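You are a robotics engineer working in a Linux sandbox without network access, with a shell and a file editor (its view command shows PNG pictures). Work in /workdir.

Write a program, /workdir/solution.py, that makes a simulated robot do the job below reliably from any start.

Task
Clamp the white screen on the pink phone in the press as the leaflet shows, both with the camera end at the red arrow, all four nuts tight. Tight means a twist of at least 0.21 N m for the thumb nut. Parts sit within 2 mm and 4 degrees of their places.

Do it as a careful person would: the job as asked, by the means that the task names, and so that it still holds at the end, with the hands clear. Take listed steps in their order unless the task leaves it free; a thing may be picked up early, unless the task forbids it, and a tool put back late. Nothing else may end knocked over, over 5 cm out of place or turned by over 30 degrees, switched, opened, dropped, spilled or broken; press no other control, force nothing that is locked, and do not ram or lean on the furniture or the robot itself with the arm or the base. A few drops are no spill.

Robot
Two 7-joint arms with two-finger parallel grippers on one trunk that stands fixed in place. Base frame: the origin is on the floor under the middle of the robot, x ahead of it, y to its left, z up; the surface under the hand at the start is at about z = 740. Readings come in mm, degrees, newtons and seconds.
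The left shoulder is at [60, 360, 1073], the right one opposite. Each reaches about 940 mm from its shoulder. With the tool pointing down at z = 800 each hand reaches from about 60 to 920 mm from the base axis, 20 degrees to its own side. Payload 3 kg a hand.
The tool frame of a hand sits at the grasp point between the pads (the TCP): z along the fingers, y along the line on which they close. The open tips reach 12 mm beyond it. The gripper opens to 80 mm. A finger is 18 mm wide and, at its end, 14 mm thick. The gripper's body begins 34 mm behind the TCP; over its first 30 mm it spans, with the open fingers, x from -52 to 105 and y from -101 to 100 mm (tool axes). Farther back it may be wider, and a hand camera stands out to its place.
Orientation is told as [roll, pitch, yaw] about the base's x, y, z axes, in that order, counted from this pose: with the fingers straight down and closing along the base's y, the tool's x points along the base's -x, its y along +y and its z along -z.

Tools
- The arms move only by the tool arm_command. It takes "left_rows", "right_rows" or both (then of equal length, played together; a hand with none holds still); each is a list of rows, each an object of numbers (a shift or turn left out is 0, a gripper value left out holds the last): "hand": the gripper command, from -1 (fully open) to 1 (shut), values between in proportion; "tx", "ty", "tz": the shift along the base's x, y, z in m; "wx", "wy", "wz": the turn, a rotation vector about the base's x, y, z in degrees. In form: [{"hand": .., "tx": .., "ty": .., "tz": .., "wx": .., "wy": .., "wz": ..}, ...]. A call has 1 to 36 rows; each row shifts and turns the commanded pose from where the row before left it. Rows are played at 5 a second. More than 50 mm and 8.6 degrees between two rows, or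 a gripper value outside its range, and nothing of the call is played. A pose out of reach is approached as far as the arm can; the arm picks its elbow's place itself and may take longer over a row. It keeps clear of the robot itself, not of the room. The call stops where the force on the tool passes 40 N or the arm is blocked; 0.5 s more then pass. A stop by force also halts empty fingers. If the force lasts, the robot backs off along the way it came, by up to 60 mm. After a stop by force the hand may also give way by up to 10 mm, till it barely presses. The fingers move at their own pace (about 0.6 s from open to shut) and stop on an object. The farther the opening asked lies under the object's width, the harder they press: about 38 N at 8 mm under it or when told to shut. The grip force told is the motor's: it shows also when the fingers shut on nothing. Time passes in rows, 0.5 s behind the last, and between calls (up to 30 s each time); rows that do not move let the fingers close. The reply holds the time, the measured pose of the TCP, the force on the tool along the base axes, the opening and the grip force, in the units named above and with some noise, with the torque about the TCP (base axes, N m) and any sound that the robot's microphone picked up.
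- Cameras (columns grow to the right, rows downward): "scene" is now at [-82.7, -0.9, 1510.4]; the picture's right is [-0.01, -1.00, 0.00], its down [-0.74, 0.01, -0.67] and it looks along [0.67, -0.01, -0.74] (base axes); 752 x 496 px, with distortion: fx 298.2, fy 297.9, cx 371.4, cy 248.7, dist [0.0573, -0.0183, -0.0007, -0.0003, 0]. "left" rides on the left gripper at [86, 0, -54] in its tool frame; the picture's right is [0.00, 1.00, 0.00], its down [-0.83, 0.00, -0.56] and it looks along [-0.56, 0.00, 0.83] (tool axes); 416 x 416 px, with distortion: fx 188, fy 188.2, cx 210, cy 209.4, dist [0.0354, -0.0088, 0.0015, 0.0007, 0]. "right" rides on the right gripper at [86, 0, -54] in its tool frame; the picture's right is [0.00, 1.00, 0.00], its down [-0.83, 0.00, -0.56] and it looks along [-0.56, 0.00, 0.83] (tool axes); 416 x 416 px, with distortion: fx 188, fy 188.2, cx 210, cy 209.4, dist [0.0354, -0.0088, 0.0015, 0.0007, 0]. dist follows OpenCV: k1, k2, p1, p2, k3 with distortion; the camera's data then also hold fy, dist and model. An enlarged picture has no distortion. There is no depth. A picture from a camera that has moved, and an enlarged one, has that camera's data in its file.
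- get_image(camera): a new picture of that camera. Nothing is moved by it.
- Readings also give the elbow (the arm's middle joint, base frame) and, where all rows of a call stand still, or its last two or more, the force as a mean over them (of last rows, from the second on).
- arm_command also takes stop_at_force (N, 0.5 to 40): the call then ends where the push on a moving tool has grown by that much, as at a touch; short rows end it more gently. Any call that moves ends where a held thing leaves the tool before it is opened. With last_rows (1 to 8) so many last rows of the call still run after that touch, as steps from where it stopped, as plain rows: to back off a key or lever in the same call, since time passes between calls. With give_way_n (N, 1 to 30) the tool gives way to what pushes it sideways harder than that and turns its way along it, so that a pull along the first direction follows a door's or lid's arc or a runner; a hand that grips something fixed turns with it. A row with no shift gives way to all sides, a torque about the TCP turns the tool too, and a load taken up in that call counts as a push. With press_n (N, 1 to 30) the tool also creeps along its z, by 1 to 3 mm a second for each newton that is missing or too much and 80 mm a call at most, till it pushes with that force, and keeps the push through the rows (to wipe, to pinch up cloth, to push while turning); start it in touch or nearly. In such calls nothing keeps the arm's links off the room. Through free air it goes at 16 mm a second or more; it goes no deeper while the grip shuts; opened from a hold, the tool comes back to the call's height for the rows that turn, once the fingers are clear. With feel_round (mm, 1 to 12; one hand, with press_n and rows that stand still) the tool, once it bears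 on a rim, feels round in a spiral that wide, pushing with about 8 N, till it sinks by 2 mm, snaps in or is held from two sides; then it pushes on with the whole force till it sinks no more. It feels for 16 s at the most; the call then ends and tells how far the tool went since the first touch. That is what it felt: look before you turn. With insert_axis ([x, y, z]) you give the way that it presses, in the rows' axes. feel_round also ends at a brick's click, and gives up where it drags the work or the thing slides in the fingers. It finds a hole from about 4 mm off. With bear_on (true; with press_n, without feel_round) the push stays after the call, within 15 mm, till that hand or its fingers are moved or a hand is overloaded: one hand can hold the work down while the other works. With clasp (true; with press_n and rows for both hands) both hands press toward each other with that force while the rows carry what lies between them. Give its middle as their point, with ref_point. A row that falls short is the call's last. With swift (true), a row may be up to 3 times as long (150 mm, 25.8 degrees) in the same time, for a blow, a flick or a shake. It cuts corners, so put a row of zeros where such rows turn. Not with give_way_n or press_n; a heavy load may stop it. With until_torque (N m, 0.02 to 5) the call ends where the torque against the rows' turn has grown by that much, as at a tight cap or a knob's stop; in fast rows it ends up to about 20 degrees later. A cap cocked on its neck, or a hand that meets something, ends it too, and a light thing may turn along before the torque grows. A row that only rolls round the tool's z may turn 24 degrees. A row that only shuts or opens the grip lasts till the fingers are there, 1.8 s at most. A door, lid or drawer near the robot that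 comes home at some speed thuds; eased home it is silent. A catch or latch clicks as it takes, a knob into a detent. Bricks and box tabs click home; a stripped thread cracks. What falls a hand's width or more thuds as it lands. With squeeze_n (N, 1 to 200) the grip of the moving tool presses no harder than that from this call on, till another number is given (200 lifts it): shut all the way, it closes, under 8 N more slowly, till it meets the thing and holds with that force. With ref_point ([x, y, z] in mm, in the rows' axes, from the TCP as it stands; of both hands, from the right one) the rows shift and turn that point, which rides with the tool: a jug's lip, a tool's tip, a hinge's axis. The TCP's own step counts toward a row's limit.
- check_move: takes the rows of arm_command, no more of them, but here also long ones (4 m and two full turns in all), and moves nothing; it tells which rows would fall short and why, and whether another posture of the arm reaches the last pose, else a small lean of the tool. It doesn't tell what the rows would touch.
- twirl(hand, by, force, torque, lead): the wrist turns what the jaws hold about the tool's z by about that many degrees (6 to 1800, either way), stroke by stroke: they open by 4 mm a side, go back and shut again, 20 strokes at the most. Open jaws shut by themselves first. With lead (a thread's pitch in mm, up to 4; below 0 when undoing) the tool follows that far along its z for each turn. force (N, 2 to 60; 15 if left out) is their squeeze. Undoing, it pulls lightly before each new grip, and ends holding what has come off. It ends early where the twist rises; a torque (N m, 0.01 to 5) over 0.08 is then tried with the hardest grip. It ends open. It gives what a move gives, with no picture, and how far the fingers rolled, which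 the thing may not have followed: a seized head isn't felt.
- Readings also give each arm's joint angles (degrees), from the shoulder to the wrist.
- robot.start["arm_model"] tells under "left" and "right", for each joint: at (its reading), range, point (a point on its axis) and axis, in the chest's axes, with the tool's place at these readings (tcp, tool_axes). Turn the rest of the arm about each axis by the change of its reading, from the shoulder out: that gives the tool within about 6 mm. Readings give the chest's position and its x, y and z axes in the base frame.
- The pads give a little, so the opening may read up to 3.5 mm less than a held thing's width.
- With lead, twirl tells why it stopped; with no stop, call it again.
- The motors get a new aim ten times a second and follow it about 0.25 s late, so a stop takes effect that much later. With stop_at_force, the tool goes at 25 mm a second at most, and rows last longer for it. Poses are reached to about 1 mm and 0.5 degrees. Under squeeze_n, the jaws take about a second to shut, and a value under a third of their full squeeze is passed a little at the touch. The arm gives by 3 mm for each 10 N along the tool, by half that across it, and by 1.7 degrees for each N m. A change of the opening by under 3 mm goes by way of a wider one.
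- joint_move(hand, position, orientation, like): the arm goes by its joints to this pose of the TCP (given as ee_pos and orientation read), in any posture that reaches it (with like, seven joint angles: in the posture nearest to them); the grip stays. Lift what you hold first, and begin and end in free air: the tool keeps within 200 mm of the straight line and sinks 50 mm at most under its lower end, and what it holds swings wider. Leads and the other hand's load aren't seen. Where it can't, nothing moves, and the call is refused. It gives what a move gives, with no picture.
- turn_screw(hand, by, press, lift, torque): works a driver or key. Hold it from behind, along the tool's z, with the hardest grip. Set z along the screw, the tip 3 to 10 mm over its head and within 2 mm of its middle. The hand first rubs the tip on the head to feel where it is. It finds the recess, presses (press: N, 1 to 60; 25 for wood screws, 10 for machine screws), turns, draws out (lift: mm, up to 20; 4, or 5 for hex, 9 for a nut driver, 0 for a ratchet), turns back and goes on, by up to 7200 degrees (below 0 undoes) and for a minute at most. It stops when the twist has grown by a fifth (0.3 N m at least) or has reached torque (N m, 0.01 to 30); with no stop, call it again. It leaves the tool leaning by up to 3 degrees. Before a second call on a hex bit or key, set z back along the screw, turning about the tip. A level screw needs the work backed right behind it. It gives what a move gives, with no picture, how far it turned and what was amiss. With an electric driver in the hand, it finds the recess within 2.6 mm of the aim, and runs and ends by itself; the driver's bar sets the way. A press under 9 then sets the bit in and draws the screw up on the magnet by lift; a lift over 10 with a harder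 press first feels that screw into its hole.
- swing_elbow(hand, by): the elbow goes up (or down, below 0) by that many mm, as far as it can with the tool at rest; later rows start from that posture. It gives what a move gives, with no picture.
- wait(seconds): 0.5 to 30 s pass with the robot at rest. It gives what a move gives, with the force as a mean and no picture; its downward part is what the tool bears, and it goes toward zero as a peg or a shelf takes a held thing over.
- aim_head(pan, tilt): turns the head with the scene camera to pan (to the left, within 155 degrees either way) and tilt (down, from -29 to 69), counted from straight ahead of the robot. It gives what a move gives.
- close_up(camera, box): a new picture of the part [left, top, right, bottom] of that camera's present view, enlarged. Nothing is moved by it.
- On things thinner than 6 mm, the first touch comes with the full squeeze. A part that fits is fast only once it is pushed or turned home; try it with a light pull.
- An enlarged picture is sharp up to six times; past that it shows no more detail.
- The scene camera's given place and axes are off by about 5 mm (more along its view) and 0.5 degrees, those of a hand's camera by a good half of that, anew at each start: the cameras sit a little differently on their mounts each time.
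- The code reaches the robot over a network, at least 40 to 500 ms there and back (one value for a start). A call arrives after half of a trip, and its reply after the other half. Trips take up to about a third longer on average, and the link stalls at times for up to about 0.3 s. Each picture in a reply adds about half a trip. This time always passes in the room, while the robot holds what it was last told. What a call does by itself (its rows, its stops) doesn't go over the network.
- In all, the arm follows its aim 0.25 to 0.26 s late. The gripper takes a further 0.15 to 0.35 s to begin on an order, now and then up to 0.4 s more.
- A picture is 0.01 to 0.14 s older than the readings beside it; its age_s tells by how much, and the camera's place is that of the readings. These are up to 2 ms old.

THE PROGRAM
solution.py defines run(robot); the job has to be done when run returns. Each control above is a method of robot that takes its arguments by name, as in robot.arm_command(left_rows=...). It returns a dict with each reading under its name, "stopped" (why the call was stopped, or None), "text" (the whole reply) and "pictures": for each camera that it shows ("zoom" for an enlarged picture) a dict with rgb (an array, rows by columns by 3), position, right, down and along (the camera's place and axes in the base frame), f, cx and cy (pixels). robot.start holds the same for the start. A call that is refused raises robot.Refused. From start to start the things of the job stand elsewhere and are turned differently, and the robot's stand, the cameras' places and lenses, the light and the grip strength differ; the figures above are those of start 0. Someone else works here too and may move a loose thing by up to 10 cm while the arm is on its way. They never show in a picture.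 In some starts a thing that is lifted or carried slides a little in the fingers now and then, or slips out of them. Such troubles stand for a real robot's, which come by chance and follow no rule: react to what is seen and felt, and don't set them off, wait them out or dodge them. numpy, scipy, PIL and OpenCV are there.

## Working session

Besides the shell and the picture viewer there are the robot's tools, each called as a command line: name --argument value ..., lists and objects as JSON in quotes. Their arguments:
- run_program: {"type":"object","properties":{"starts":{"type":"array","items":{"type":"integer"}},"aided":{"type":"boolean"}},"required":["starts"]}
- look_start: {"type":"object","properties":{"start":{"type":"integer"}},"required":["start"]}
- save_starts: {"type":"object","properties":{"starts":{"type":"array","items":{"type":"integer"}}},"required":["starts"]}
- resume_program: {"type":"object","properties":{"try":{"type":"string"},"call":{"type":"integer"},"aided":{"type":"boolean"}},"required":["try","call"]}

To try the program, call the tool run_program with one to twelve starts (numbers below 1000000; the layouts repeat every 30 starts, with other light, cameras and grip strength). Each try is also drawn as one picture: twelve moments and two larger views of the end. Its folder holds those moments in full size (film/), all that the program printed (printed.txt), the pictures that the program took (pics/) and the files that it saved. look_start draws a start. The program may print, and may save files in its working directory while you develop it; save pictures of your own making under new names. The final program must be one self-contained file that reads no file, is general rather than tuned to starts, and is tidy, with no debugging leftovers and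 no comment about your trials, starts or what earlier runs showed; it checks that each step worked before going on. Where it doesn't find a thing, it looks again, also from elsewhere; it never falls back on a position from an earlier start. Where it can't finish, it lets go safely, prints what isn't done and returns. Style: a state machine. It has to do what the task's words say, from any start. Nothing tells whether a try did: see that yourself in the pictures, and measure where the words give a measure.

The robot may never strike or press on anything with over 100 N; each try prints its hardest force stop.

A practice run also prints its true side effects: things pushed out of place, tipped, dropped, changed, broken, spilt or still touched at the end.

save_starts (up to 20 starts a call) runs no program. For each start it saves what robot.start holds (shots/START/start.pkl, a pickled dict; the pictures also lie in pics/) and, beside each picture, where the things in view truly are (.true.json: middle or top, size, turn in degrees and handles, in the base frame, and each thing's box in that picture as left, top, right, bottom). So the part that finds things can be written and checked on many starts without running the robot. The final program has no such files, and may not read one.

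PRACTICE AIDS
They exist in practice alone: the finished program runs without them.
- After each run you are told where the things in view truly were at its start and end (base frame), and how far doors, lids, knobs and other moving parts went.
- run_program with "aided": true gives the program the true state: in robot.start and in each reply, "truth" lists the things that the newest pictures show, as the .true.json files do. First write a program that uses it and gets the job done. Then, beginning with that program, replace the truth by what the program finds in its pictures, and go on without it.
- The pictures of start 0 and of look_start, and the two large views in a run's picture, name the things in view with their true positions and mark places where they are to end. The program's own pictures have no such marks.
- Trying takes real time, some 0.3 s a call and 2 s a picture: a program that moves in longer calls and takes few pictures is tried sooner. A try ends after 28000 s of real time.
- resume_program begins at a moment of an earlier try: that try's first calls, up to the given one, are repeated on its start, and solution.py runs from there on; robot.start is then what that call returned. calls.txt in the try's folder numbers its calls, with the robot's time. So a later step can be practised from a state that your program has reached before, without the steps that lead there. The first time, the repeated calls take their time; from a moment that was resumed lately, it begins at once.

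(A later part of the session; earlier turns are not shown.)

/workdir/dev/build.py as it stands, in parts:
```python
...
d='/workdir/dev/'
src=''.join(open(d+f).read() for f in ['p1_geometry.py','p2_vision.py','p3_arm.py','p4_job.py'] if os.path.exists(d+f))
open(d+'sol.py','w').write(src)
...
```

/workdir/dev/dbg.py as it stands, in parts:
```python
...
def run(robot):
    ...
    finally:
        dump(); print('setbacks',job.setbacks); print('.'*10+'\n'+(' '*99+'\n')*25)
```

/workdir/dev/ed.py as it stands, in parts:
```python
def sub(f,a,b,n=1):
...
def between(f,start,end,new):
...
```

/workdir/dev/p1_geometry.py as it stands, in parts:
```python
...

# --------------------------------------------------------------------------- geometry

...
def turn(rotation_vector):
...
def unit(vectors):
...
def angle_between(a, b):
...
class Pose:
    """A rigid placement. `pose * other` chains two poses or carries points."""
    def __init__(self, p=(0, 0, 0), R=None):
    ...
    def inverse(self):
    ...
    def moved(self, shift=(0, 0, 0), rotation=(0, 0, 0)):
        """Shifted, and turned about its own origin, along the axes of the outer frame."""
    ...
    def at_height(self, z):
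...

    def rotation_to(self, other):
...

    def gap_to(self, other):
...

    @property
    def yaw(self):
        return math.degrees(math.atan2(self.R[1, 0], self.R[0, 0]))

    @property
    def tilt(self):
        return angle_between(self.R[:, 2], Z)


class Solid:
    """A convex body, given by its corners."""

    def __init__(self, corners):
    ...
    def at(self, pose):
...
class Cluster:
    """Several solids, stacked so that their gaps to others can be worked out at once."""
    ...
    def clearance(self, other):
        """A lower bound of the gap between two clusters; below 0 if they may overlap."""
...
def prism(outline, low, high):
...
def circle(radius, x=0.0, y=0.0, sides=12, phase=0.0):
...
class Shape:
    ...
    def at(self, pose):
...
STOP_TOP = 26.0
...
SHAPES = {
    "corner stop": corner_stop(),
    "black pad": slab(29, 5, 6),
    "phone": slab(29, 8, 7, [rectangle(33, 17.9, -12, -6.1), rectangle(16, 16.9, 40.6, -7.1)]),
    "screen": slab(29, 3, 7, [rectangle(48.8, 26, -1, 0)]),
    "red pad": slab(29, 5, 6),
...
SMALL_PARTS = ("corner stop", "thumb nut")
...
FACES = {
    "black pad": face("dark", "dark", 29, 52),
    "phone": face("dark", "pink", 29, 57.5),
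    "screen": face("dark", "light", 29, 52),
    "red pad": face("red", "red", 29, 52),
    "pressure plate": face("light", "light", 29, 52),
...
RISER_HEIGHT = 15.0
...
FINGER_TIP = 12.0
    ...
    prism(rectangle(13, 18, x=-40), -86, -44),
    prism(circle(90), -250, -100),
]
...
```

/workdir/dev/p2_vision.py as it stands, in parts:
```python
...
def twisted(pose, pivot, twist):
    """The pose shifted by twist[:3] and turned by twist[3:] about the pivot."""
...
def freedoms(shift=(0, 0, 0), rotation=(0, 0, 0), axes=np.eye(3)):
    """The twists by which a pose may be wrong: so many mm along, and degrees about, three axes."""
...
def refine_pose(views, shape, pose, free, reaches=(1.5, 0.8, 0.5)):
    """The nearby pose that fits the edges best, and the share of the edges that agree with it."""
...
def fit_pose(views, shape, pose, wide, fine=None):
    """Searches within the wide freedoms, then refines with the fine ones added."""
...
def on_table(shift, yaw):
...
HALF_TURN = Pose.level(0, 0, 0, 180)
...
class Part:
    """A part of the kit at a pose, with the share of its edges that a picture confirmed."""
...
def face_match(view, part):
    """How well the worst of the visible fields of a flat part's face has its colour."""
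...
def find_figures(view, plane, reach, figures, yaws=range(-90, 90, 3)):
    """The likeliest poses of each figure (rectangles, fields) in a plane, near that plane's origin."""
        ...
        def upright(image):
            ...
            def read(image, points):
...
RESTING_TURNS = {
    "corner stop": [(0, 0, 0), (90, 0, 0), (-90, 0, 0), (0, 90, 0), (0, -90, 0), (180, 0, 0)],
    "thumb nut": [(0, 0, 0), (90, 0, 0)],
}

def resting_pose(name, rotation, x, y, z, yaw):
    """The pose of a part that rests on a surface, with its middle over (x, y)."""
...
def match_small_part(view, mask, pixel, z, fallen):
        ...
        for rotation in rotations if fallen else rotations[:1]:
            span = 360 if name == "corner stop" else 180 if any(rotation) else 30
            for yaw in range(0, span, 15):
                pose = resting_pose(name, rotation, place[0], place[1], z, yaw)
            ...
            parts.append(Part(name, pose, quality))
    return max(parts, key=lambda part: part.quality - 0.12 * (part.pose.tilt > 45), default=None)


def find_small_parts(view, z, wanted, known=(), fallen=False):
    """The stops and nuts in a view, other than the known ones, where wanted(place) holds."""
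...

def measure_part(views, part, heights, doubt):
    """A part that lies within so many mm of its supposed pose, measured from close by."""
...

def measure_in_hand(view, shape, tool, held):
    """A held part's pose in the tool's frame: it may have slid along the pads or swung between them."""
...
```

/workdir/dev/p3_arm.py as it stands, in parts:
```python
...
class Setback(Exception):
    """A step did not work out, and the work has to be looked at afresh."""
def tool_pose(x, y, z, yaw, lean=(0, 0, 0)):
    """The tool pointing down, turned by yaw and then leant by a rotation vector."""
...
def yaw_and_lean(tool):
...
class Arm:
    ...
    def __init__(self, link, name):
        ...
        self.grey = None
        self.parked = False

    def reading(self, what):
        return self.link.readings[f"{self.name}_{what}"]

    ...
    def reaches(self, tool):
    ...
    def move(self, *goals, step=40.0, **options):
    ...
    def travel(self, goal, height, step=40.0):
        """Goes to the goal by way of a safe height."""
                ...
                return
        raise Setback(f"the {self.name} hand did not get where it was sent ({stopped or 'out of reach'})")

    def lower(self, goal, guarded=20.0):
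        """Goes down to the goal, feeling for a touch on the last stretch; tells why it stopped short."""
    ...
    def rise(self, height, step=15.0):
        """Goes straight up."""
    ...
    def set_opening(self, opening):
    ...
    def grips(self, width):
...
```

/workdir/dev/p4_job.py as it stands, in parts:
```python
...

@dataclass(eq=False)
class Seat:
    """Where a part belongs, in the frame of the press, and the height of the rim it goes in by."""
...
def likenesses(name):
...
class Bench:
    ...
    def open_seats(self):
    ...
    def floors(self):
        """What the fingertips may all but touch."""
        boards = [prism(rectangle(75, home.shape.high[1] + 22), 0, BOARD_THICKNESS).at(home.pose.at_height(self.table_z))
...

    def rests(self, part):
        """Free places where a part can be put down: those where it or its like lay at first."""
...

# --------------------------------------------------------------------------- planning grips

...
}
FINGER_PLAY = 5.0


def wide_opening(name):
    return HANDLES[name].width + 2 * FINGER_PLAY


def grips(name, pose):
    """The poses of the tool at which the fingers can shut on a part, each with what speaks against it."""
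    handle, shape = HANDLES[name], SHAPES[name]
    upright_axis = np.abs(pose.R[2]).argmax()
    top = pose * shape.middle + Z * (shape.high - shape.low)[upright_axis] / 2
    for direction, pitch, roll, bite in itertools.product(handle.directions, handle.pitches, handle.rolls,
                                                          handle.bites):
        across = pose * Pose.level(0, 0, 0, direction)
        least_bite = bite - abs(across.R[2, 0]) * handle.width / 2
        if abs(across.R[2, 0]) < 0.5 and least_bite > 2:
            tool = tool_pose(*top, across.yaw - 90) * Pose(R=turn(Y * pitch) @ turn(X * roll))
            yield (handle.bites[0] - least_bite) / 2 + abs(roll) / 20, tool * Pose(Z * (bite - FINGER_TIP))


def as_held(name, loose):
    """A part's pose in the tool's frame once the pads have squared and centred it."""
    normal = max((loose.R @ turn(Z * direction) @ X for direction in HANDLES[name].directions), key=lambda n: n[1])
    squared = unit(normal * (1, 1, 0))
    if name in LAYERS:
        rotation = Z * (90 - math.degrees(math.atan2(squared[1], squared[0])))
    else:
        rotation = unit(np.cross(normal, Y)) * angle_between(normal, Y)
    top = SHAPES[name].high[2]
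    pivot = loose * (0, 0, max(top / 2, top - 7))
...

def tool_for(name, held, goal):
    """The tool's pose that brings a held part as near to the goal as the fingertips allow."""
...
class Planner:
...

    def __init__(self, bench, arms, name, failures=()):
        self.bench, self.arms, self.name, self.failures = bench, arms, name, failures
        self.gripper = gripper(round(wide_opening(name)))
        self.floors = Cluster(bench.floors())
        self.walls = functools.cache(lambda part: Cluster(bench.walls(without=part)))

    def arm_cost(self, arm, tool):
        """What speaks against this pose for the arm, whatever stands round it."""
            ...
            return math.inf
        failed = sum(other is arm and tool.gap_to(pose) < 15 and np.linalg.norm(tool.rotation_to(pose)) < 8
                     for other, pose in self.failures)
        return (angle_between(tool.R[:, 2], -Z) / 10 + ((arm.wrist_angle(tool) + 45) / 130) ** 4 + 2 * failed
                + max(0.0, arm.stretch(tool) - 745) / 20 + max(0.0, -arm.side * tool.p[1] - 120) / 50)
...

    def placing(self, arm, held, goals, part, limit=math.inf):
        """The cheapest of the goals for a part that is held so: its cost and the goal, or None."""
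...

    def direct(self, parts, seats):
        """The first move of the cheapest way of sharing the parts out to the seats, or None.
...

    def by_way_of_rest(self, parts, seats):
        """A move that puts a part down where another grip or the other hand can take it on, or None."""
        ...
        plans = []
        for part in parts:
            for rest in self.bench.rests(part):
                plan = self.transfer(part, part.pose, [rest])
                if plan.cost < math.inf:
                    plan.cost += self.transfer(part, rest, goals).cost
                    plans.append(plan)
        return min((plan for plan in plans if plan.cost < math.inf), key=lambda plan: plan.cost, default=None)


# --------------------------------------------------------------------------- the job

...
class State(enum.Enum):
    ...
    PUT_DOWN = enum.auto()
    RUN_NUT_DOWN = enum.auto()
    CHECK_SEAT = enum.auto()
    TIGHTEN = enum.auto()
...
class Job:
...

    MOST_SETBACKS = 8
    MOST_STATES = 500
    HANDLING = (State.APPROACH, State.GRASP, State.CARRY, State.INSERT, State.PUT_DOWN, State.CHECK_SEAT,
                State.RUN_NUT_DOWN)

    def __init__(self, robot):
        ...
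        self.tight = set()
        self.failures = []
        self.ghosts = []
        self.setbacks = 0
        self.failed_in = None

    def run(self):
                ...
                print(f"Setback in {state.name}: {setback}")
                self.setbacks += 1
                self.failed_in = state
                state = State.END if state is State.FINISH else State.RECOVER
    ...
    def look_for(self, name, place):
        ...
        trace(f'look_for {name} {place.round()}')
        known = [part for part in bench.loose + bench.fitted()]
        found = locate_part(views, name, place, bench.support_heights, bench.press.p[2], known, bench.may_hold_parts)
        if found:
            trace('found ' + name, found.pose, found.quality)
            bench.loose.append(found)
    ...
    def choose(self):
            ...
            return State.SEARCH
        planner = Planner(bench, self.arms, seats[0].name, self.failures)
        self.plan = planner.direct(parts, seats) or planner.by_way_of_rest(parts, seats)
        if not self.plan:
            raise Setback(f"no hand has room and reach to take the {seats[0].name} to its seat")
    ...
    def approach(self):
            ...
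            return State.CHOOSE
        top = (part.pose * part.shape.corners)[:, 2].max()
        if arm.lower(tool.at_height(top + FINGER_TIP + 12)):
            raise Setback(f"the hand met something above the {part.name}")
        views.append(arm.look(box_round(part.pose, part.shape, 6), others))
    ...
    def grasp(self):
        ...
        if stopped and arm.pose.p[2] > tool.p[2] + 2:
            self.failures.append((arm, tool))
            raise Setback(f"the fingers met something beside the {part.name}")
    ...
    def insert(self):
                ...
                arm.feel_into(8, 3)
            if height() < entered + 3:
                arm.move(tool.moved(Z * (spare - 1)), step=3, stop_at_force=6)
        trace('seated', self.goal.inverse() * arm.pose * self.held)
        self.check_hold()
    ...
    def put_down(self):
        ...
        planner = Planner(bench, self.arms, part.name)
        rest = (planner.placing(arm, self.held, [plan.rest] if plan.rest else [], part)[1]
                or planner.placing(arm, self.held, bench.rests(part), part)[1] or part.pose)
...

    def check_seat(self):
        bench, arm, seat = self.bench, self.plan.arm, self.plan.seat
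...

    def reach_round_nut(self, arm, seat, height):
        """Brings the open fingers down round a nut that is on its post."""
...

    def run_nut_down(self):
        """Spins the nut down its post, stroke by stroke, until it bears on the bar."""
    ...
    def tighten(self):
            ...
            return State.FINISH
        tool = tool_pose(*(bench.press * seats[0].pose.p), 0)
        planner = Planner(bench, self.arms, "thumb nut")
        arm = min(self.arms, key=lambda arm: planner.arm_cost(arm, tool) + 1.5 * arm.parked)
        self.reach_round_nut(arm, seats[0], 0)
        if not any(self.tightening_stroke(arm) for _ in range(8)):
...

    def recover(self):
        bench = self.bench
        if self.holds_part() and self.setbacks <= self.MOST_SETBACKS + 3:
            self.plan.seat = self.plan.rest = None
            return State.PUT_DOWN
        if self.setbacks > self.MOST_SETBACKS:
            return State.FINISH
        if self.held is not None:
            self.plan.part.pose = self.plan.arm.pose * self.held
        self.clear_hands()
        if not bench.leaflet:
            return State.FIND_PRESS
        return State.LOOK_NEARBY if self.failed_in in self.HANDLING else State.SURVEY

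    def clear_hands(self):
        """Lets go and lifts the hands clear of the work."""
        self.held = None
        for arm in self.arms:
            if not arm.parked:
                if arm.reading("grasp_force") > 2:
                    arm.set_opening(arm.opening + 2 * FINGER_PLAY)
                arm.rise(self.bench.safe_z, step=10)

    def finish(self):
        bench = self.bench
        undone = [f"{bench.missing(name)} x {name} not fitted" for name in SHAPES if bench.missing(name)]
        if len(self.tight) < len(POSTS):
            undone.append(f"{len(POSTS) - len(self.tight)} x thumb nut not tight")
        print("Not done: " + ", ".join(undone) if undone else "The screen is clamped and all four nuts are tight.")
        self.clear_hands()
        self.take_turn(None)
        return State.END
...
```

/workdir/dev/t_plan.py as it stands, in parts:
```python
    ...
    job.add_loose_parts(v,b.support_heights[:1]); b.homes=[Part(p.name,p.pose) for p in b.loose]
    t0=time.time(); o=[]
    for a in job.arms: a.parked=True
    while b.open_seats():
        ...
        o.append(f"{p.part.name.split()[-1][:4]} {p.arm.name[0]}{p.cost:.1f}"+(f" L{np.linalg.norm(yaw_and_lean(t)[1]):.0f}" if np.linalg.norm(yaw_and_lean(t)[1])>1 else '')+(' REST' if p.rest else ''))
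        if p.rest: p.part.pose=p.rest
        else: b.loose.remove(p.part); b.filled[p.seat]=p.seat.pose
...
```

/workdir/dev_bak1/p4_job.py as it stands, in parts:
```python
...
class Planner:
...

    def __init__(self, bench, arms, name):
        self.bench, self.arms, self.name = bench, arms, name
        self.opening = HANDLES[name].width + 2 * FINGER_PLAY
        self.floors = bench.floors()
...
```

```bash
cd /workdir/dev; for s in 3 4; do echo "--- $s"; grep -E '^(Setback|Not|The|setb|Trace|  File|[A-Za-z]*Error|calib|# (nut|twists))' ../runs/023_start$s/printed.txt | cut -c1-170; done
```

```text
--- 3
calib right [ 0.86  1.15 -1.82  0.09 -0.15 -0.37 -0.12 -0.05  2.25  0.26] [665.14  29.77 754.61] -89.83 539 0.143
calib left [-0.74 -1.99 -3.59 -0.02 -0.05 -0.08 -3.7  -0.92  1.88  0.01] [665.17  29.88 754.13] -90.03 562 0.122
The clamp bar did not go in; it is lifted and measured again.
# nut [-1.1 -0.1  1.1] yaw -7.5 tilt 0.0 q0.82
# nut [ 0.3 -0.3  0.7] yaw 6.4 tilt 0.0 q0.80
# nut [ 0.4 -0.5  0.7] yaw -4.2 tilt 0.0 q0.82
# nut [-0.2  0.8  1. ] yaw 1.6 tilt 0.0 q0.73
# twists [0.22, 0.3, 0.29, 0.35, 0.11, 0.29, 0.15, 0.24, 0.23, 0.13, 0.14, 0.05, -0.04, -0.05, -0.1, -0.08, -0.09, 0.12, 0.26, 0.32]  
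# nut [-0.  -0.1  0.1] yaw -2.6 tilt 0.0 q0.82
# twists [0.19, 0.4, 0.34, 0.49]  
# nut [-0.3 -0.1  1.1] yaw -13.4 tilt 0.0 q0.62
# twists [0.11, 0.15, 0.15, 0.07, 0.0, 0.13, -0.01, 0.02, -0.03, -0.12, -0.02, 0.07, 0.19, 0.28, 0.1, 0.31, 0.31, 0.3]  
# nut [-0.4  0.3  0.3] yaw 9.3 tilt 0.0 q0.91
# twists [0.12, 0.19, 0.2, 0.26, 0.31, 0.41, 0.45]  
# nut [-0.   0.3  0.6] yaw 8.7 tilt 0.0 q0.79
The screen is clamped and all four nuts are tight.
setbacks 0
--- 4
calib right [-1.6   2.1  -1.61  0.13 -0.34  0.27  0.35 -2.14  2.58 -0.41] [614.9   29.77 754.22] -90.27 553 0.08
calib left [ 2.99 -2.75 -6.14 -0.18  0.08  0.36 -5.26  3.52  3.84 -0.26] [615.15  29.81 754.06] -90.31 569 0.09
Setback in GRASP: the right hand was stopped on its way up (stopped in row 9 (right hand): the held thing left the tool; the commanded pose is now the measured one)
# nut [-0.1  0.1  0.7] yaw -12.4 tilt 0.0 q0.71
# nut [-0.1 -0.5  0.3] yaw 13.4 tilt 0.0 q0.71
# nut [ 0.1 -0.1  0.5] yaw -10.4 tilt 0.0 q0.85
Setback in APPROACH: the thumb nut is not where it was
# nut [-0.3 -0.5  0.7] yaw -7.3 tilt 0.0 q0.86
# twists [0.21, 0.34, 0.34, 0.31]  
# nut [0.2 0.2 0.8] yaw -3.6 tilt 0.0 q0.67
# twists [0.38, 0.39, 0.31]  
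# nut [0.1 0.  1. ] yaw 6.1 tilt 0.0 q0.82
# twists [0.14, 0.13, 0.07, 0.04, -0.03, 0.0, -0.1, -0.14, -0.03, 0.26, 0.26, 0.42, 0.26, 0.34, 0.35]  
# nut [-0.6  0.6  0.5] yaw 5.9 tilt 0.0 q0.83
# twists [0.17, 0.2, 0.31, 0.32, 0.31]  
# nut [0.3 0.1 1. ] yaw -16.7 tilt 0.0 q0.86
The screen is clamped and all four nuts are tight.
setbacks 2
```

View /workdir/runs/023_start4/film.png

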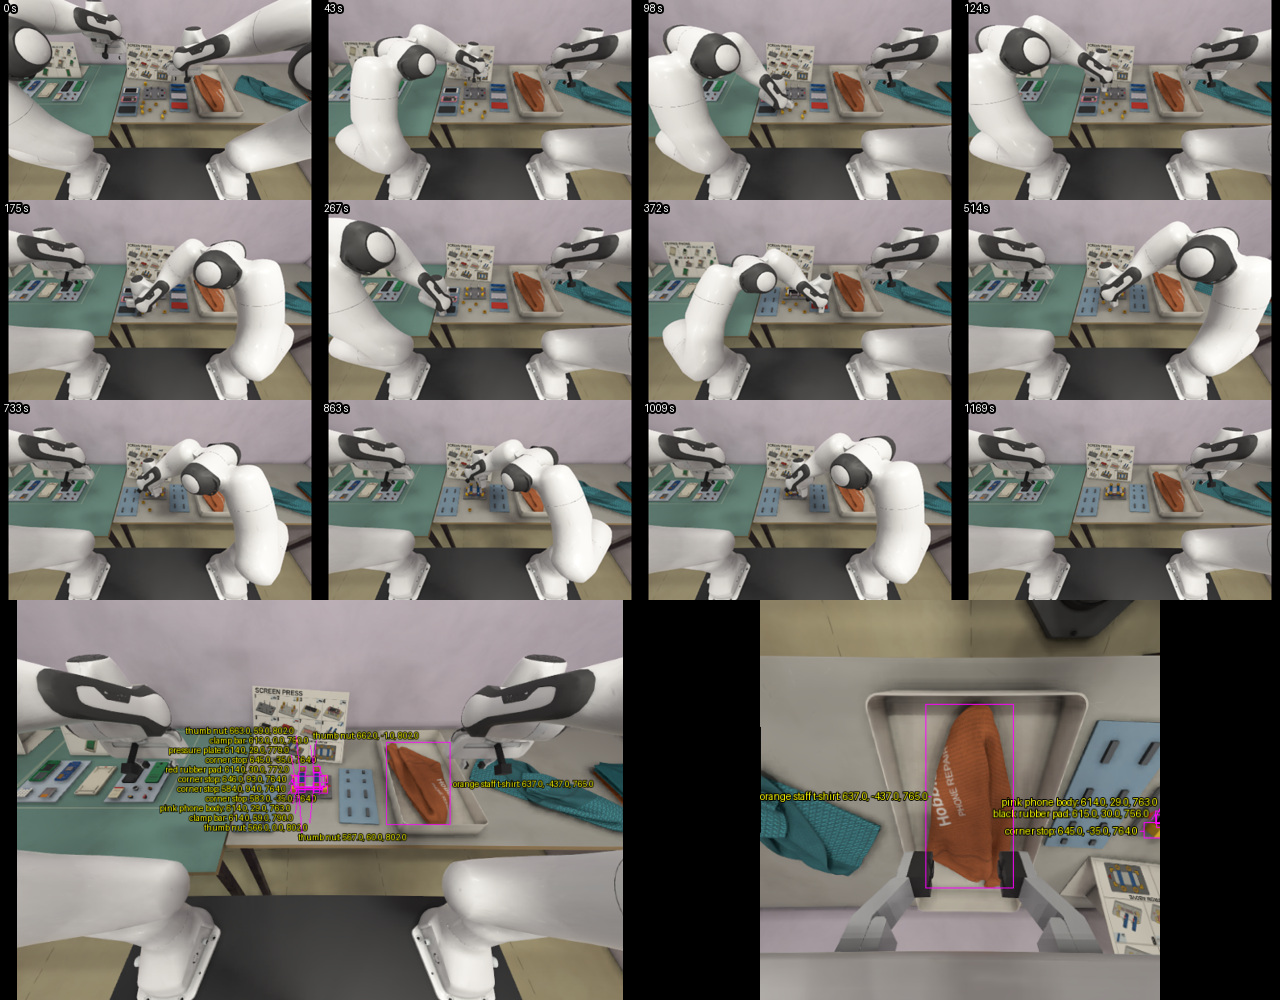

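```bash
cd /workdir; cp -r dev dev_bak2; f=runs/023_start4/printed.txt; n=$(grep -n 'Setback in GRASP' $f | cut -d: -f1); sed -n "$((n-14)),$((n+22))p" $f | grep -v shot | cut -c1-175; n=$(grep -n 'Setback in APPROACH' $f | cut -d: -f1); echo ....; sed -n "$((n-8)),$((n+32))p" $f | grep -E '^(#|==|Set)' | cut -c1-175; echo ....; f=runs/023_start3/printed.txt; n=$(grep -n 'did not go in' $f | cut -d: -f1); sed -n "$((n-14)),$((n+16))p" $f | grep -v shot | cut -c1-195
```

```text
# plan right thumb nut [443.  64. 740.] cost 1.78 wrist -74 lean [ 0. -0.  0.] seat [30. 48. 41.] rest None
== approach [652s real, 64 cpu]
   arm_c r  508.9 [613.9, -0.2, 863.2] [0.1, 10.0, -0.2] F [-0.4, 0.1, -0.5] Tz -0.03 w 36.6 0.0 j7 27.5  
   arm_c r  513.5 [443.2, 64.2, 863.5] [0.4, 0.0, 121.6] F [-0.5, 0.1, 0.7] Tz 0.03 w 36.6 0.0 j7 -64.2  
# high thumb nut [440.9  63.4 740.1] yaw 30.1 tilt 0.0 q0.81
   arm_c r  515.8 [439.9, 63.5, 799.9] [-0.2, 0.1, 135.1] F [0.6, -0.5, -0.9] Tz -0.01 w 36.6 0.1 j7 -73.0  
   arm_c r {'stop_at_force': 7} 518.0 [440.5, 64.3, 776.8] [-0.2, 0.1, 135.1] F [-0.4, 0.6, 0.4] Tz -0.02 w 36.6 0.0 j7 -71.9  
# low thumb nut [440.8  63.5 740.1] yaw 31.5 tilt 0.0 q0.65
== grasp [665s real, 64 cpu]
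   arm_c r {'stop_at_force': 7} 520.7 [441.7, 63.0, 754.3] [0.2, -0.2, 136.1] F [-0.6, 0.6, 0.1] Tz 0.0 w 36.6 0.1 j7 -72.6  
   arm_c r {'squeeze_n': 200} 522.3 [441.8, 63.0, 754.2] [0.2, -0.2, 136.1] F [-0.8, 0.2, 0.1] Tz 0.02 w 27.3 23.0 j7 -72.6  
   arm_c r  524.6 [441.1, 62.7, 817.4] [0.2, -0.2, 136.1] F [-0.9, 0.0, 0.6] Tz -0.02 w 0.0 18.6 j7 -75.2 row 9 (right hand): the held thing left the tool 
Setback in GRASP: the right hand was stopped on its way up (stopped in row 9 (right hand): the held thing left the tool; the commanded pose is now the measured one)
== recover [673s real, 64 cpu]
   arm_c r  526.3 [441.1, 63.9, 817.1] [0.2, -0.2, 136.1] F [0.3, -0.6, -0.1] Tz -0.01 w 10.1 0.1 j7 -75.1  
   arm_c r  528.5 [441.8, 63.5, 862.8] [0.2, -0.2, 136.1] F [-0.3, -0.9, 0.1] Tz -0.03 w 10.1 0.1 j7 -77.6  
== look_nearby [676s real, 64 cpu]
   arm_c r  530.3 [441.8, 63.6, 862.7] [0.2, -0.2, 136.1] F [-0.1, 0.3, 0.1] Tz -0.02 w 79.9 0.1 j7 -77.6  
   arm_c r  533.1 [439.2, 63.3, 905.4] [0.1, 0.0, 90.1] F [-0.1, 0.0, -0.1] Tz 0.02 w 79.9 0.0 j7 -35.8  
   arm_c r  536.9 [440.0, 63.9, 905.4] [0.0, 0.2, 180.0] F [-0.3, 0.4, 0.5] Tz 0.0 w 79.9 0.1 j7 -120.3  
# look_for thumb nut [440.  63. 810.]  
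# found thumb nut [443.4  62.4 742.9] yaw 66.0 tilt 22.0 q0.95
== choose [698s real, 77 cpu]
# plan right thumb nut [424. -47. 740.] cost 1.79 wrist -48 lean [ 0. -0.  0.] seat [-30.  48.  41.] rest None
== approach [708s real, 86 cpu]
   arm_c r  560.3 [440.0, 63.9, 905.4] [0.0, 0.2, 179.9] F [-1.3, 0.5, 0.8] Tz 0.01 w 36.6 0.0 j7 -120.2  
   arm_c r  563.9 [425.3, -48.9, 863.6] [-0.2, -0.3, 89.2] F [0.1, -0.5, -0.9] Tz -0.01 w 36.6 0.1 j7 -43.2  
# high thumb nut [423.1 -48.5 740.1] yaw 15.4 tilt 0.0 q0.81
   arm_c r  566.4 [422.7, -47.0, 798.1] [-0.2, -0.1, 90.1] F [-0.3, -0.1, -0.1] Tz 0.01 w 36.6 0.0 j7 -37.5  
   arm_c r {'stop_at_force': 7} 568.5 [423.9, -49.4, 778.1] [0.2, 0.2, 90.6] F [0.2, 0.0, -0.2] Tz 0.04 w 36.6 0.1 j7 -36.8  
# low thumb nut [423.2 -48.5 740.1] yaw 15.3 tilt 0.0 q0.59
....
== choose [1301s real, 97 cpu]
# plan right thumb nut [443.  62. 743.] cost 4.62 wrist -94 lean [-13. -17.   0.] seat [ 30. -48.  41.] rest None
== approach [1303s real, 99 cpu]
# high thumb nut [442.6  63.3 741.3] yaw 74.7 tilt 22.0 q0.51
Setback in APPROACH: the thumb nut is not where it was
== recover [1309s real, 99 cpu]
== look_nearby [1309s real, 99 cpu]
# look_for thumb nut [442.  64. 749.]  
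# found thumb nut [438.2  63.  743.4] yaw 12.0 tilt 21.6 q0.87
== choose [1329s real, 111 cpu]
# plan right thumb nut [438.  63. 743.] cost 4.3 wrist 21 lean [-10.  19.   0.] seat [ 30. -48.  41.] rest None
== approach [1331s real, 113 cpu]
# high thumb nut [439.6  63.8 740.1] yaw 13.5 tilt 21.6 q0.66
# low thumb nut [439.3  63.5 742.3] yaw 16.2 tilt 21.6 q0.58
== grasp [1349s real, 114 cpu]
== carry [1357s real, 114 cpu]
# held thumb nut [ 2.6  0.3 -1. ] yaw -0.8 tilt 21.5 q0.92
# press [0.9 0.3 0. ] yaw -0.2 tilt 0.0 q0.80
== insert [1364s real, 114 cpu]
....
== carry [596s real, 56 cpu]
   arm_c r  483.1 [665.8, 2.1, 862.9] [0.4, 10.0, 0.3] F [0.0, -0.9, -0.4] Tz 0.0 w 19.4 33.9 j7 24.9  
# held clamp bar [-0.7 -0.3 -0.6] yaw -0.0 tilt 0.4 q0.63
# press [ 0.  -0.3  0. ] yaw 0.1 tilt 0.0 q0.73
== insert [606s real, 57 cpu]
   arm_c r  485.4 [665.5, -1.1, 845.8] [-0.5, 10.6, -0.3] F [-0.9, 0.0, -0.6] Tz 0.0 w 19.4 34.4 j7 25.3  
   arm_c r {'stop_at_force': 7} 487.3 [664.4, 0.3, 830.9] [-0.1, 11.1, 0.3] F [1.2, 1.0, 0.3] Tz -0.03 w 19.4 34.0 j7 24.5  
   arm_c r {'stop_at_force': 7} 488.4 [666.4, -0.8, 827.4] [0.0, 10.6, 0.3] F [0.2, 0.0, 0.2] Tz -0.03 w 19.4 34.5 j7 24.4  
# above [-1.2  0.4 26.4] yaw 0.1 tilt 0.2 
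   arm_c r {'stop_at_force': 5} 490.9 [665.8, -0.7, 822.2] [0.0, 10.5, 0.3] F [3.2, 0.4, 0.7] Tz 0.02 w 19.4 33.8 j7 24.4  
   arm_c r {'stop_at_force': 6} 493.0 [665.5, -0.7, 810.4] [-0.3, 10.5, -0.2] F [4.2, 0.1, -1.3] Tz 0.01 w 19.4 34.0 j7 24.9 row 7 (right hand): the force on the tool changed by as much as was as
# seated [-0.3  0.4  9.4] yaw -0.3 tilt 0.3 
The clamp bar did not go in; it is lifted and measured again.
   arm_c r  496.1 [663.7, 0.1, 862.9] [-0.3, 10.7, -0.1] F [0.3, 0.4, -1.2] Tz 0.03 w 19.4 34.2 j7 25.5  
== carry [625s real, 57 cpu]
   arm_c r  497.2 [666.2, -0.7, 864.1] [-0.3, 10.7, -0.2] F [-0.2, 0.5, -0.4] Tz 0.01 w 19.4 34.3 j7 25.4  
# held clamp bar [ 0.2 -0.   0.1] yaw 0.1 tilt 0.1 q0.69
# press [0.6 0.  0. ] yaw -0.2 tilt 0.0 q0.73
== insert [630s real, 57 cpu]
   arm_c r  499.4 [665.0, -0.3, 846.9] [0.1, 10.8, 0.5] F [0.4, 0.1, -1.4] Tz 0.0 w 19.4 34.2 j7 24.6  
   arm_c r {'stop_at_force': 7} 501.6 [665.5, -1.3, 829.8] [-0.3, 10.8, -0.5] F [0.4, -0.7, -0.4] Tz -0.01 w 19.4 34.2 j7 25.4  
   arm_c r {'stop_at_force': 7} 502.6 [665.8, -1.4, 827.1] [-0.2, 10.8, 0.0] F [0.1, -0.2, -0.7] Tz -0.01 w 19.4 34.3 j7 24.9  
# above [-0.3  0.5 26.2] yaw 0.1 tilt 0.1 
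   arm_c r {'stop_at_force': 5} 504.9 [665.9, -0.8, 819.9] [0.4, 10.7, -0.2] F [1.7, 0.9, -0.6] Tz 0.08 w 19.4 34.2 j7 24.8  
   arm_c r {'stop_at_force': 6} 507.6 [665.7, -0.8, 800.9] [0.0, 10.4, -0.3] F [2.3, 0.9, 2.2] Tz 0.03 w 19.4 33.5 j7 25.0  
# seated [-0.3 -0.2  0. ] yaw -0.2 tilt 0.4 
   arm_c r  509.3 [664.9, -0.9, 800.0] [-0.1, 10.9, 0.2] F [-0.2, 0.8, 1.0] Tz -0.01 w 30.0 0.0 j7 24.5  
```

```bash
cd /workdir/dev; cat > e3.py <<'E'
from ed import *
f='p1_geometry.py'
sub(f,'prism(circle(90), -250, -100)','prism(circle(90), -310, -100)')

f='p2_vision.py'
sub(f,'''    "thumb nut": [(0, 0, 0), (90, 0, 0)],
''','''    "thumb nut": [(0, 0, 0), (90, 0, 0), (180, 0, 0)],
''')
sub(f,'''    @property
    def middle(self):
        return self.pose * self.shape.middle
''','''    @property
    def middle(self):
        return self.pose * self.shape.middle

    @property
    def heights(self):
        return (self.pose * self.shape.corners)[:, 2]

    @property
    def toppled(self):
        return self.pose.tilt > 45
''')
sub(f,'''            span = 360 if name == "corner stop" else 180 if any(rotation) else 30
''','''            span = 360 if name == "corner stop" or rotation[0] == 90 else 30
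''')
sub(f,'part.quality - 0.12 * (part.pose.tilt > 45)','part.quality - 0.12 * part.toppled')
between(f,'def measure_part(','def measure_in_hand(','''def laid_flat(part, heights):
    """The pose of a part that lies all but flat at one of these heights, laid exactly so; else None."""
    axis = part.pose.R[:, np.abs(part.pose.R[2]).argmax()]
    axis = axis * np.sign(axis[2])
    slant = unit(np.cross(axis, Z)) * angle_between(axis, Z)
    level = Part(part.name, twisted(part.pose, part.middle, np.append(np.zeros(3), slant)))
    underside = level.heights.min() if level.toppled else level.pose.p[2]
    drop = min(underside - np.array(heights), key=abs)
    flat = abs(drop) < 1.5 and np.abs(level.heights - part.heights).max() < 1.5
    return level.pose.moved(-Z * drop) if flat else None


def measure_part(views, part, heights, doubt):
    """A part that lies within so many mm of its supposed pose, measured from close by."""
    turning = doubt * min(3.0, 50 / part.shape.radius)
    fine = freedoms((0, 0, 1)) if laid_flat(part, heights) else freedoms((0, 0, 2), (4, 4, 0))
    seen = Part(part.name, *fit_pose(views, part.shape, part.pose, on_table(doubt, turning), fine))
    flat = laid_flat(seen, heights)
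    return Part(part.name, *refine_pose(views, part.shape, flat, on_table(1, 1))) if flat else seen


def locate_part(views, name, place, heights, guesses, known, wanted):
    """A part of this name, other than the known ones, from two close views of a place; or None.

    It is sought on surfaces at the given heights, and at the guessed poses.
    """
    shape = SHAPES[name]
    guesses = list(guesses)
    for view, z in itertools.product(views, heights):
        if name in SMALL_PARTS:
            small = [part for part in known if part.name in SMALL_PARTS]
            guesses += [part.pose for part in find_small_parts(view, z, wanted, small, True) if part.name == name]
        else:
            figure = ([(62, shape.high[1], 0, 0)], FACES[name])
            found = find_figures(view, Pose((place[0], place[1], z + shape.high[2])), 190, [figure])[0]
            guesses += [pose.at_height(z) for _, pose in found[:2]]
    if name in ("phone", "screen"):
        guesses += [pose * HALF_TURN for pose in guesses]
    elif name == "thumb nut":
        guesses += [pose * Pose((0, 0, 14), turn(X * 180)) for pose in guesses]
    parts = []
    for pose in guesses:
        part = Part(name, *refine_pose(views, shape, pose, freedoms((8, 8, 8), (8, 8, 8)), (8, 5, 3, 1.5, 0.8, 0.5)))
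        if (part.quality > 0.6 and part.heights.min() > min(heights) - 2.5
                and all(part.gap_to(other) > 15 for other in known if other.name == name)
                and (name in SMALL_PARTS or max(face_match(view, part) for view in views) > 0.5)):
            parts.append(Part(name, laid_flat(part, heights) or part.pose, part.quality))
    return max(parts, key=lambda part: part.quality - 0.12 * part.toppled, default=None)


''')

f='p3_arm.py'
sub(f,'''        self.parked = False

    def reading''','''        self.parked = False
        self.failed_poses = []

    def reading''')
sub(f,'''        raise Setback(f"the {self.name} hand did not get where''','''        if not stopped:
            self.failed_poses.append(goal)
        raise Setback(f"the {self.name} hand did not get where''')

f='p4_job.py'
between(f,'    def rests(self, part):','# ------------------------------------------------------------------------'+'--- planning grips','''    def seat_of(self, part):
        """The open seat that a part already sits in (a nut: whose post it is on), or None."""
        for seat, likeness in itertools.product(self.open_seats(), likenesses(part.name)):
            error = (self.press * seat.pose * likeness).inverse() * part.pose
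            if part.name == "thumb nut":
                seated = np.linalg.norm(error.p[:2]) < 3 and -3 < error.p[2] < 11 and error.tilt < 10
            else:
                seated = np.linalg.norm(error.p) < 2 and abs(error.yaw) < 4 and error.tilt < 3
            if seated and seat.name == part.name:
                return seat
        return None

    def rests(self, part, toppled=False):
        """Free places where a part can be put down: where it or its like lay at first, or between those."""
        if part.name in SMALL_PARTS:
            homes = [home.pose.p for home in self.homes if home.name in SMALL_PARTS]
            places = []
            for place in homes + [(a + b) / 2 for a, b in itertools.combinations(homes, 2)]:
                if all(np.linalg.norm(place - other) > 35 for other in places):
                    places.append(place)
            rotations = RESTING_TURNS[part.name][1:-1] if toppled else RESTING_TURNS[part.name][:1]
            poses = [resting_pose(part.name, rotation, x, y, self.table_z, yaw)
                     for x, y, _ in places for rotation in rotations for yaw in range(0, 360, 45)]
            others = Cluster(self.solids(without=part) + self.floors()[1:])
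        else:
            poses = [home.pose * turned for home in self.homes for turned in (Pose(), HALF_TURN)
                     if home.name not in SMALL_PARTS and home.shape.high[1] == part.shape.high[1] and not toppled]
            others = Cluster(self.solids(without=part))
        return [pose for pose in poses if Cluster(part.shape.at(pose)).clearance(others) > 12]


''')
sub(f,'''        """What the fingertips may all but touch."""''','''        """What the fingertips may all but touch, beginning with the table."""''')
between(f,'def grips(name, pose):','def as_held(','''def grips(name, pose):
    """The poses of the tool at which the fingers can shut on a part, each with what speaks against it."""
    handle, part = HANDLES[name], Part(name, pose)
    for direction in handle.directions:
        across = pose * Pose.level(0, 0, 0, direction)
        slope = math.degrees(math.asin(across.R[2, 0]))
        facing = tool_pose(*part.middle, across.yaw - 90)
        if abs(slope) > 35:
            continue
        if part.toppled:
            for pitch, aside, up in itertools.product(TOPPLED_PITCHES, TOPPLED_OFFSETS, TOPPLED_OFFSETS):
                if up > 0:
                    yield (abs(aside) + up + abs(slope)) / 5, facing * Pose((aside, 0, -up), turn(Y * pitch))
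            continue
        rolls = handle.rolls + (-float(np.clip(slope, -16, 16)),) * (abs(slope) > 4)
        for pitch, roll, bite in itertools.product(handle.pitches, rolls, handle.bites):
            tool = facing * Pose(-Z * part.shape.middle[2], turn(Y * pitch) @ turn(X * roll))
            least_bite = bite - abs(across.R[:, 0] @ tool.R[:, 2]) * handle.width / 2
            if least_bite > 2:
                yield (handle.bites[0] - least_bite) / 2, tool * Pose(Z * (bite - FINGER_TIP))


''')
sub(f,'''FINGER_PLAY = 5.0
''','''FINGER_PLAY = 5.0

# A toppled part is taken with the tool leaning steeply one way, and set upright with it leaning the other.
TOPPLED_PITCHES = (0, 44, -44, 50, -50)
TOPPLED_OFFSETS = (0, 3.5, -3.5, 6.5, -6.5, 9.5, -9.5)
EASY_LEAN = 25.0
RELEASE_TILT = 16.0
''')
between(f,'def tool_for(','@dataclass\nclass Plan','''def tool_for(name, held, goal, slack=0.0):
    """The tool's pose that brings a held part as near to the goal as the fingertips allow.

    To spare the tool a steep lean, the part may be left tilted by up to the slack.
    """
    lean = yaw_and_lean(goal * held.inverse())[1]
    tilt = min(slack, np.linalg.norm(lean) - EASY_LEAN)
    if tilt > 0:
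        tilted = Part(name, goal.moved(rotation=-tilt * unit(lean)))
        goal = tilted.pose.moved(Z * (Part(name, goal).heights.min() - tilted.heights.min()))
    return (goal * held.inverse()).moved(Z * overhang(name, held))


''')
sub(f,'''    def __init__(self, bench, arms, name, failures=()):
        self.bench, self.arms, self.name, self.failures = bench, arms, name, failures
''','''    def __init__(self, bench, arms, name):
        self.bench, self.arms, self.name = bench, arms, name
''')
sub(f,'''        self.walls = functools.cache(lambda part: Cluster(bench.walls(without=part)))
''','''        self.walls = functools.cache(lambda part: Cluster(bench.walls(without=part)))
        self.pickings = functools.cache(self.find_pickings)
''')
sub(f,'''        failed = sum(other is arm and tool.gap_to(pose) < 15 and np.linalg.norm(tool.rotation_to(pose)) < 8
                     for other, pose in self.failures)
''','''        failed = sum(tool.gap_to(pose) < 15 and np.linalg.norm(tool.rotation_to(pose)) < 8 for pose in arm.failed_poses)
''')
between(f,'    def placing(self','    def direct(self','''    def find_pickings(self, part, start):
        """The ways to take a part from a pose, cheapest first: cost, arm, grip and how it is then held."""
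        ways = []
        for doubt, tool in grips(self.name, start):
            arms = [arm for arm in self.arms if arm.reaches(tool)]
            if arms and (cost := doubt + self.room_cost(tool, part)) < math.inf:
                held = as_held(self.name, tool.inverse() * start)
                ways += [(cost + self.arm_cost(arm, tool) + 0.7 * arm.parked, arm, start.inverse() * tool, held)
                         for arm in arms]
        return sorted(ways, key=lambda way: way[0])

    def placing(self, arm, held, goals, part, slack=0.0, limit=math.inf):
        """The cheapest of the goals for a part that is held so: its cost and the goal, or None."""
        goals = [goal for goal in goals if angle_between(goal.R[2] @ held.R.T, -Z) < max(TOPPLED_PITCHES) + slack]
        tools = [tool_for(self.name, held, goal, slack) for goal in goals]
        best = (limit, None)
        for cost, i in sorted((self.arm_cost(arm, tool), i) for i, tool in enumerate(tools)):
            if cost < best[0] and (cost := cost + self.room_cost(tools[i], part)) < best[0]:
                best = (cost, goals[i])
        return best

    def seat_goals(self, seat):
        return [self.bench.press * seat.pose * likeness for likeness in likenesses(self.name)]

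    def transfer(self, part, start, goals, slack=0.0):
        """The cheapest way to take a part from one pose to any of the goals."""
        best = Plan(math.inf, None, part, None)
        for cost, arm, grip, held in self.pickings(part, start):
            if cost < best.cost:
                onward, goal = self.placing(arm, held, goals, part, slack, best.cost - cost)
                if goal:
                    best = Plan(cost + onward, arm, part, grip, rest=goal)
        return best

''')
between(f,'    def by_way_of_rest(','# ------------------------------------------------------------------------'+'--- the job','''    def by_way_of(self, part, rests, goals, slack):
        """A move to one of the rests from which a second move leads on to one of the goals, or None."""
        firsts = [self.transfer(part, part.pose, [rest], RELEASE_TILT) for rest in rests]
        firsts = sorted((plan for plan in firsts if plan.cost < math.inf), key=lambda plan: plan.cost)
        both = (dataclasses.replace(plan, cost=plan.cost + self.transfer(part, plan.rest, goals, slack).cost)
                for plan in firsts)
        feasible = itertools.islice((plan for plan in both if plan.cost < math.inf), 12)
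        return min(feasible, key=lambda plan: plan.cost, default=None)

    def best_plan(self, parts, seats):
        """The next move: to a seat, else to a rest for a new grip, else to a place where it can be set upright."""
        bench = self.bench
        goals = [goal for seat in seats for goal in self.seat_goals(seat)]
        plans = itertools.chain(
            (self.direct(upright, seats) for upright in [[part for part in parts if not part.toppled]] if upright),
            (self.by_way_of(part, bench.rests(part), goals, 0.0) for part in parts),
            (self.by_way_of(part, bench.rests(part, toppled=True), bench.rests(part), RELEASE_TILT) for part in parts))
        return next((plan for plan in plans if plan), None)


''')
sub(f,'''    RUN_NUT_DOWN = enum.auto()
''','''    RETURN_TO_NUT = enum.auto()
    RUN_NUT_DOWN = enum.auto()
''')
sub(f,'''    MOST_SETBACKS = 8
''','''    MOST_SETBACKS = 30
    MOST_SETBACKS_IN_A_ROW = 8
''')
sub(f,'''                State.RUN_NUT_DOWN)
''','''                State.RETURN_TO_NUT, State.RUN_NUT_DOWN)
''')
sub(f,'''        self.failures = []
''','')
sub(f,'''        self.setbacks = 0
        self.failed_in = None
''','''        self.setbacks = []
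        self.failed_in = None
''')
sub(f,'''                self.setbacks += 1
''','''                weight = 3 if state is State.SEARCH else 1
                self.setbacks += [len(self.bench.filled) + len(self.tight)] * weight
''')
between(f,"        known = [part for part in bench.loose + bench.fitted()]\n","        if found:\n",'''        heights = [*bench.support_heights, bench.press.p[2], bench.press.p[2] + STOP_TOP]
        seats = [(bench.press * seat.pose).moved(Z * rise) for seat in bench.open_seats() for rise in (0, 8)]
        found = locate_part(views, name, place, heights, seats, bench.loose + bench.fitted(), bench.may_hold_parts)
''')
between(f,'        planner = Planner(bench, self.arms, seats[0].name, self.failures)\n','        if not self.plan:','''        for part in parts:
            if seat := bench.seat_of(part):
                bench.loose.remove(part)
                if part.name == "thumb nut":
                    self.plan = Plan(0.0, self.arm_for_nut(seat), part, None, seat)
                    return State.RETURN_TO_NUT
                bench.filled[seat] = seat.pose
                return State.CHOOSE
        self.plan = Planner(bench, self.arms, seats[0].name).best_plan(parts, seats)
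''')
sub(f,'''        top = (part.pose * part.shape.corners)[:, 2].max()
        if arm.lower(tool.at_height(top + FINGER_TIP + 12)):
''','''        if arm.lower(tool.at_height(part.heights.max() + FINGER_TIP + 12)):
''')
s=open(f).read().replace('self.failures.append((arm, tool))','arm.failed_poses.append(tool)'); open(f,'w').write(s)
sub(f,'''            if height() < entered + 3:
                arm.move(tool.moved(Z * (spare - 1)), step=3, stop_at_force=6)
''','''            for _ in range(3):
                if spare + 1 < height() < entered + 3:
                    relief = np.clip(arm.reading("force"), -5, 5) * (0.15, 0.15, 0)
                    arm.move(arm.pose.moved(relief + Z * (spare - 1 - height())), step=3, stop_at_force=6)
''')
between(f,'        rest = (planner.placing(','    def check_seat(self','''        rest = (planner.placing(arm, self.held, [plan.rest] if plan.rest else [], part, RELEASE_TILT)[1]
                or planner.placing(arm, self.held, bench.rests(part), part, RELEASE_TILT)[1]
                or planner.placing(arm, self.held, bench.rests(part, toppled=True), part, RELEASE_TILT)[1]
                or part.pose)
        tool = tool_for(part.name, self.held, rest, RELEASE_TILT)
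        arm.travel(tool.at_height(bench.safe_z), bench.safe_z, CARRY_STEP)
        self.check_hold()
        if not arm.lower(tool.moved(3 * Z), guarded=40):
            arm.move(tool.moved(-(RISER_HEIGHT + 3) * Z), step=1.5, stop_at_force=3)
        self.check_hold()
        self.let_go()
        part.pose = rest
        bench.loose.append(part)
        arm.rise(bench.safe_z, step=10)
        return State.CHOOSE if plan.rest else State.SURVEY

''')
sub(f,'''    def reach_round_nut(self''','''    def arm_for_nut(self, seat):
        tool = tool_pose(*(self.bench.press * seat.pose.p), 0)
        planner = Planner(self.bench, self.arms, "thumb nut")
        return min(self.arms, key=lambda arm: planner.arm_cost(arm, tool) + 1.5 * arm.parked)

    def reach_round_nut(self''')
sub(f,'''    def run_nut_down(self):''','''    def return_to_nut(self):
        """Goes back to a nut that has turned up on its post."""
        plan = self.plan
        self.reach_round_nut(plan.arm, plan.seat, (plan.part.pose.p - self.bench.press * plan.seat.pose.p)[2])
        return State.RUN_NUT_DOWN

    def run_nut_down(self):''')
sub(f,'''        tool = tool_pose(*(bench.press * seats[0].pose.p), 0)
        planner = Planner(bench, self.arms, "thumb nut")
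        arm = min(self.arms, key=lambda arm: planner.arm_cost(arm, tool) + 1.5 * arm.parked)
''','''        arm = self.arm_for_nut(seats[0])
''')
between(f,'    def recover(self):','    def finish(self','''    def recover(self):
        bench = self.bench
        excess = max(len(self.setbacks) - self.MOST_SETBACKS,
                     self.setbacks.count(self.setbacks[-1]) - self.MOST_SETBACKS_IN_A_ROW)
        if self.holds_part() and excess <= 2:
            self.plan.seat = self.plan.rest = None
            return State.PUT_DOWN
        if excess > 0:
            return State.FINISH
        if self.held is not None:
            self.plan.part.pose = self.plan.arm.pose * self.held
        elif self.failed_in is State.APPROACH:
            self.plan.arm.failed_poses.append(self.plan.part.pose * self.plan.grip)
        self.clear_hands()
        if not bench.leaflet:
            return State.FIND_PRESS
        return State.LOOK_NEARBY if self.failed_in in self.HANDLING else State.SURVEY

    def clear_hands(self):
        """Sets down whatever is still held, lets go and lifts the hands clear of the work."""
        if self.holds_part():
            arm = self.plan.arm
            arm.move(arm.pose.at_height(self.bench.table_z + FINGER_TIP), step=3, stop_at_force=4)
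        self.held = None
        for arm in self.arms:
            if not arm.parked:
                if arm.reading("grasp_force") > 2:
                    arm.set_opening(arm.opening + 2 * FINGER_PLAY)
                arm.rise(self.bench.safe_z, step=10)

''')
sub('dbg.py',"print('setbacks',job.setbacks)","print('setbacks',len(job.setbacks))")
sub('t_plan.py',"if p.rest: p.part.pose=p.rest","if p.rest: p.part.pose=p.rest; o[-1]+=f' t{p.rest.tilt:.0f}'")
sub('t_plan.py',"    t0=time.time(); o=[]\n","""    if len(sys.argv)>2:
        rng=np.random.default_rng(s+int(sys.argv[2]))
        for name in SMALL_PARTS:
            p=[p for p in b.loose if p.name==name][rng.integers(4)]; rot=RESTING_TURNS[name][rng.integers(1,len(RESTING_TURNS[name]))]
            p.pose=resting_pose(name,rot,*p.middle[:2],740,rng.uniform(0,360)); print(name,rot,p.middle.round())
    t0=time.time(); o=[]
""")
E
python3 e3.py; python3 build.py dbg.py; timeout 250 python3 -u t_plan.py "[1,3,5,8]"; timeout 300 python3 -u t_plan.py "range(5)" 0
```

```text
1 22 stop l0.7|stop l0.0|stop r0.7|stop r0.3|pad l4.1|phon l2.9|scre l3.2|pad l3.5|plat r4.9 L10|bar r3.9 L10|bar r7.8 L13|nut r1.8|nut r1.8|nut r2.6|nut r6.4 L14
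3 23 stop r0.7|stop l0.8|stop l1.5|stop r5.5 L14|pad l4.1|phon l2.9|scre l3.2|pad l3.3|plat l4.7|bar r4.3 L10|bar r3.9 L10|nut r1.8|nut r1.8|nut r2.2|nut l2.5
5 23 stop l0.7|stop l1.1|stop r3.5 L10|stop r4.2 L10|pad r3.4|phon r2.9|scre r3.2|pad r3.1|plat r2.2|bar r2.5|bar r2.5|nut r1.8|nut r1.8|nut r1.8|nut r4.9
8 21 stop r0.7|stop r1.0|stop r1.7|stop l2.1|pad r4.7|phon r3.4|scre l5.5|pad r4.0|plat r2.4|bar r2.7|bar r5.5 L15|nut r1.8|nut r1.8|nut r3.1|nut r5.2
corner stop (0, -90, 0) [552. -90. 750.]
thumb nut (90, 0, 0) [482. -97. 754.]
0 137 stop l0.7|stop r0.7|stop r0.2|stop r10.8 REST t90|stop l10.7 L50 REST t0|stop l0.5|pad l4.0|phon l3.5|scre l3.8|pad l5.2|plat r5.2 L10|bar r3.9 L10|bar r6.2 L13|nut r1.8|nut r2.0|nut r3.1|nut r20.1 REST t90|nut l18.0 L50 REST t0|nut l3.8
corner stop (0, 90, 0) [516. -85. 750.]
thumb nut (90, 0, 0) [515.  -5. 754.]
1 32 stop l0.7|stop l0.0|stop r0.7|stop r12.8 L44 REST t0|stop r0.0|pad l4.1|phon l2.9|scre l3.2|pad l3.5|plat r4.9 L10|bar r3.9 L10|bar r7.8 L13|nut r1.8|nut r2.0|nut r6.4 L14|nut l16.2 L50 REST t0|nut l1.8
corner stop (-90, 0, 0) [628. -64. 750.]
thumb nut (180, 0, 0) [581. -92. 747.]
2 25 stop l0.7|stop l0.8|stop r2.9 L10|stop l11.4 L44 REST t0|stop r0.7|pad l4.9|phon l3.7|scre l4.0|pad r4.3|plat r2.7|bar r2.8|bar r4.4|nut r4.3 L7|nut r1.8|nut r1.8|no hand has room and reach to take the thumb nut to its seat
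corner stop (90, 0, 0) [447. 114. 750.]
thumb nut (180, 0, 0) [539. -74. 747.]
```

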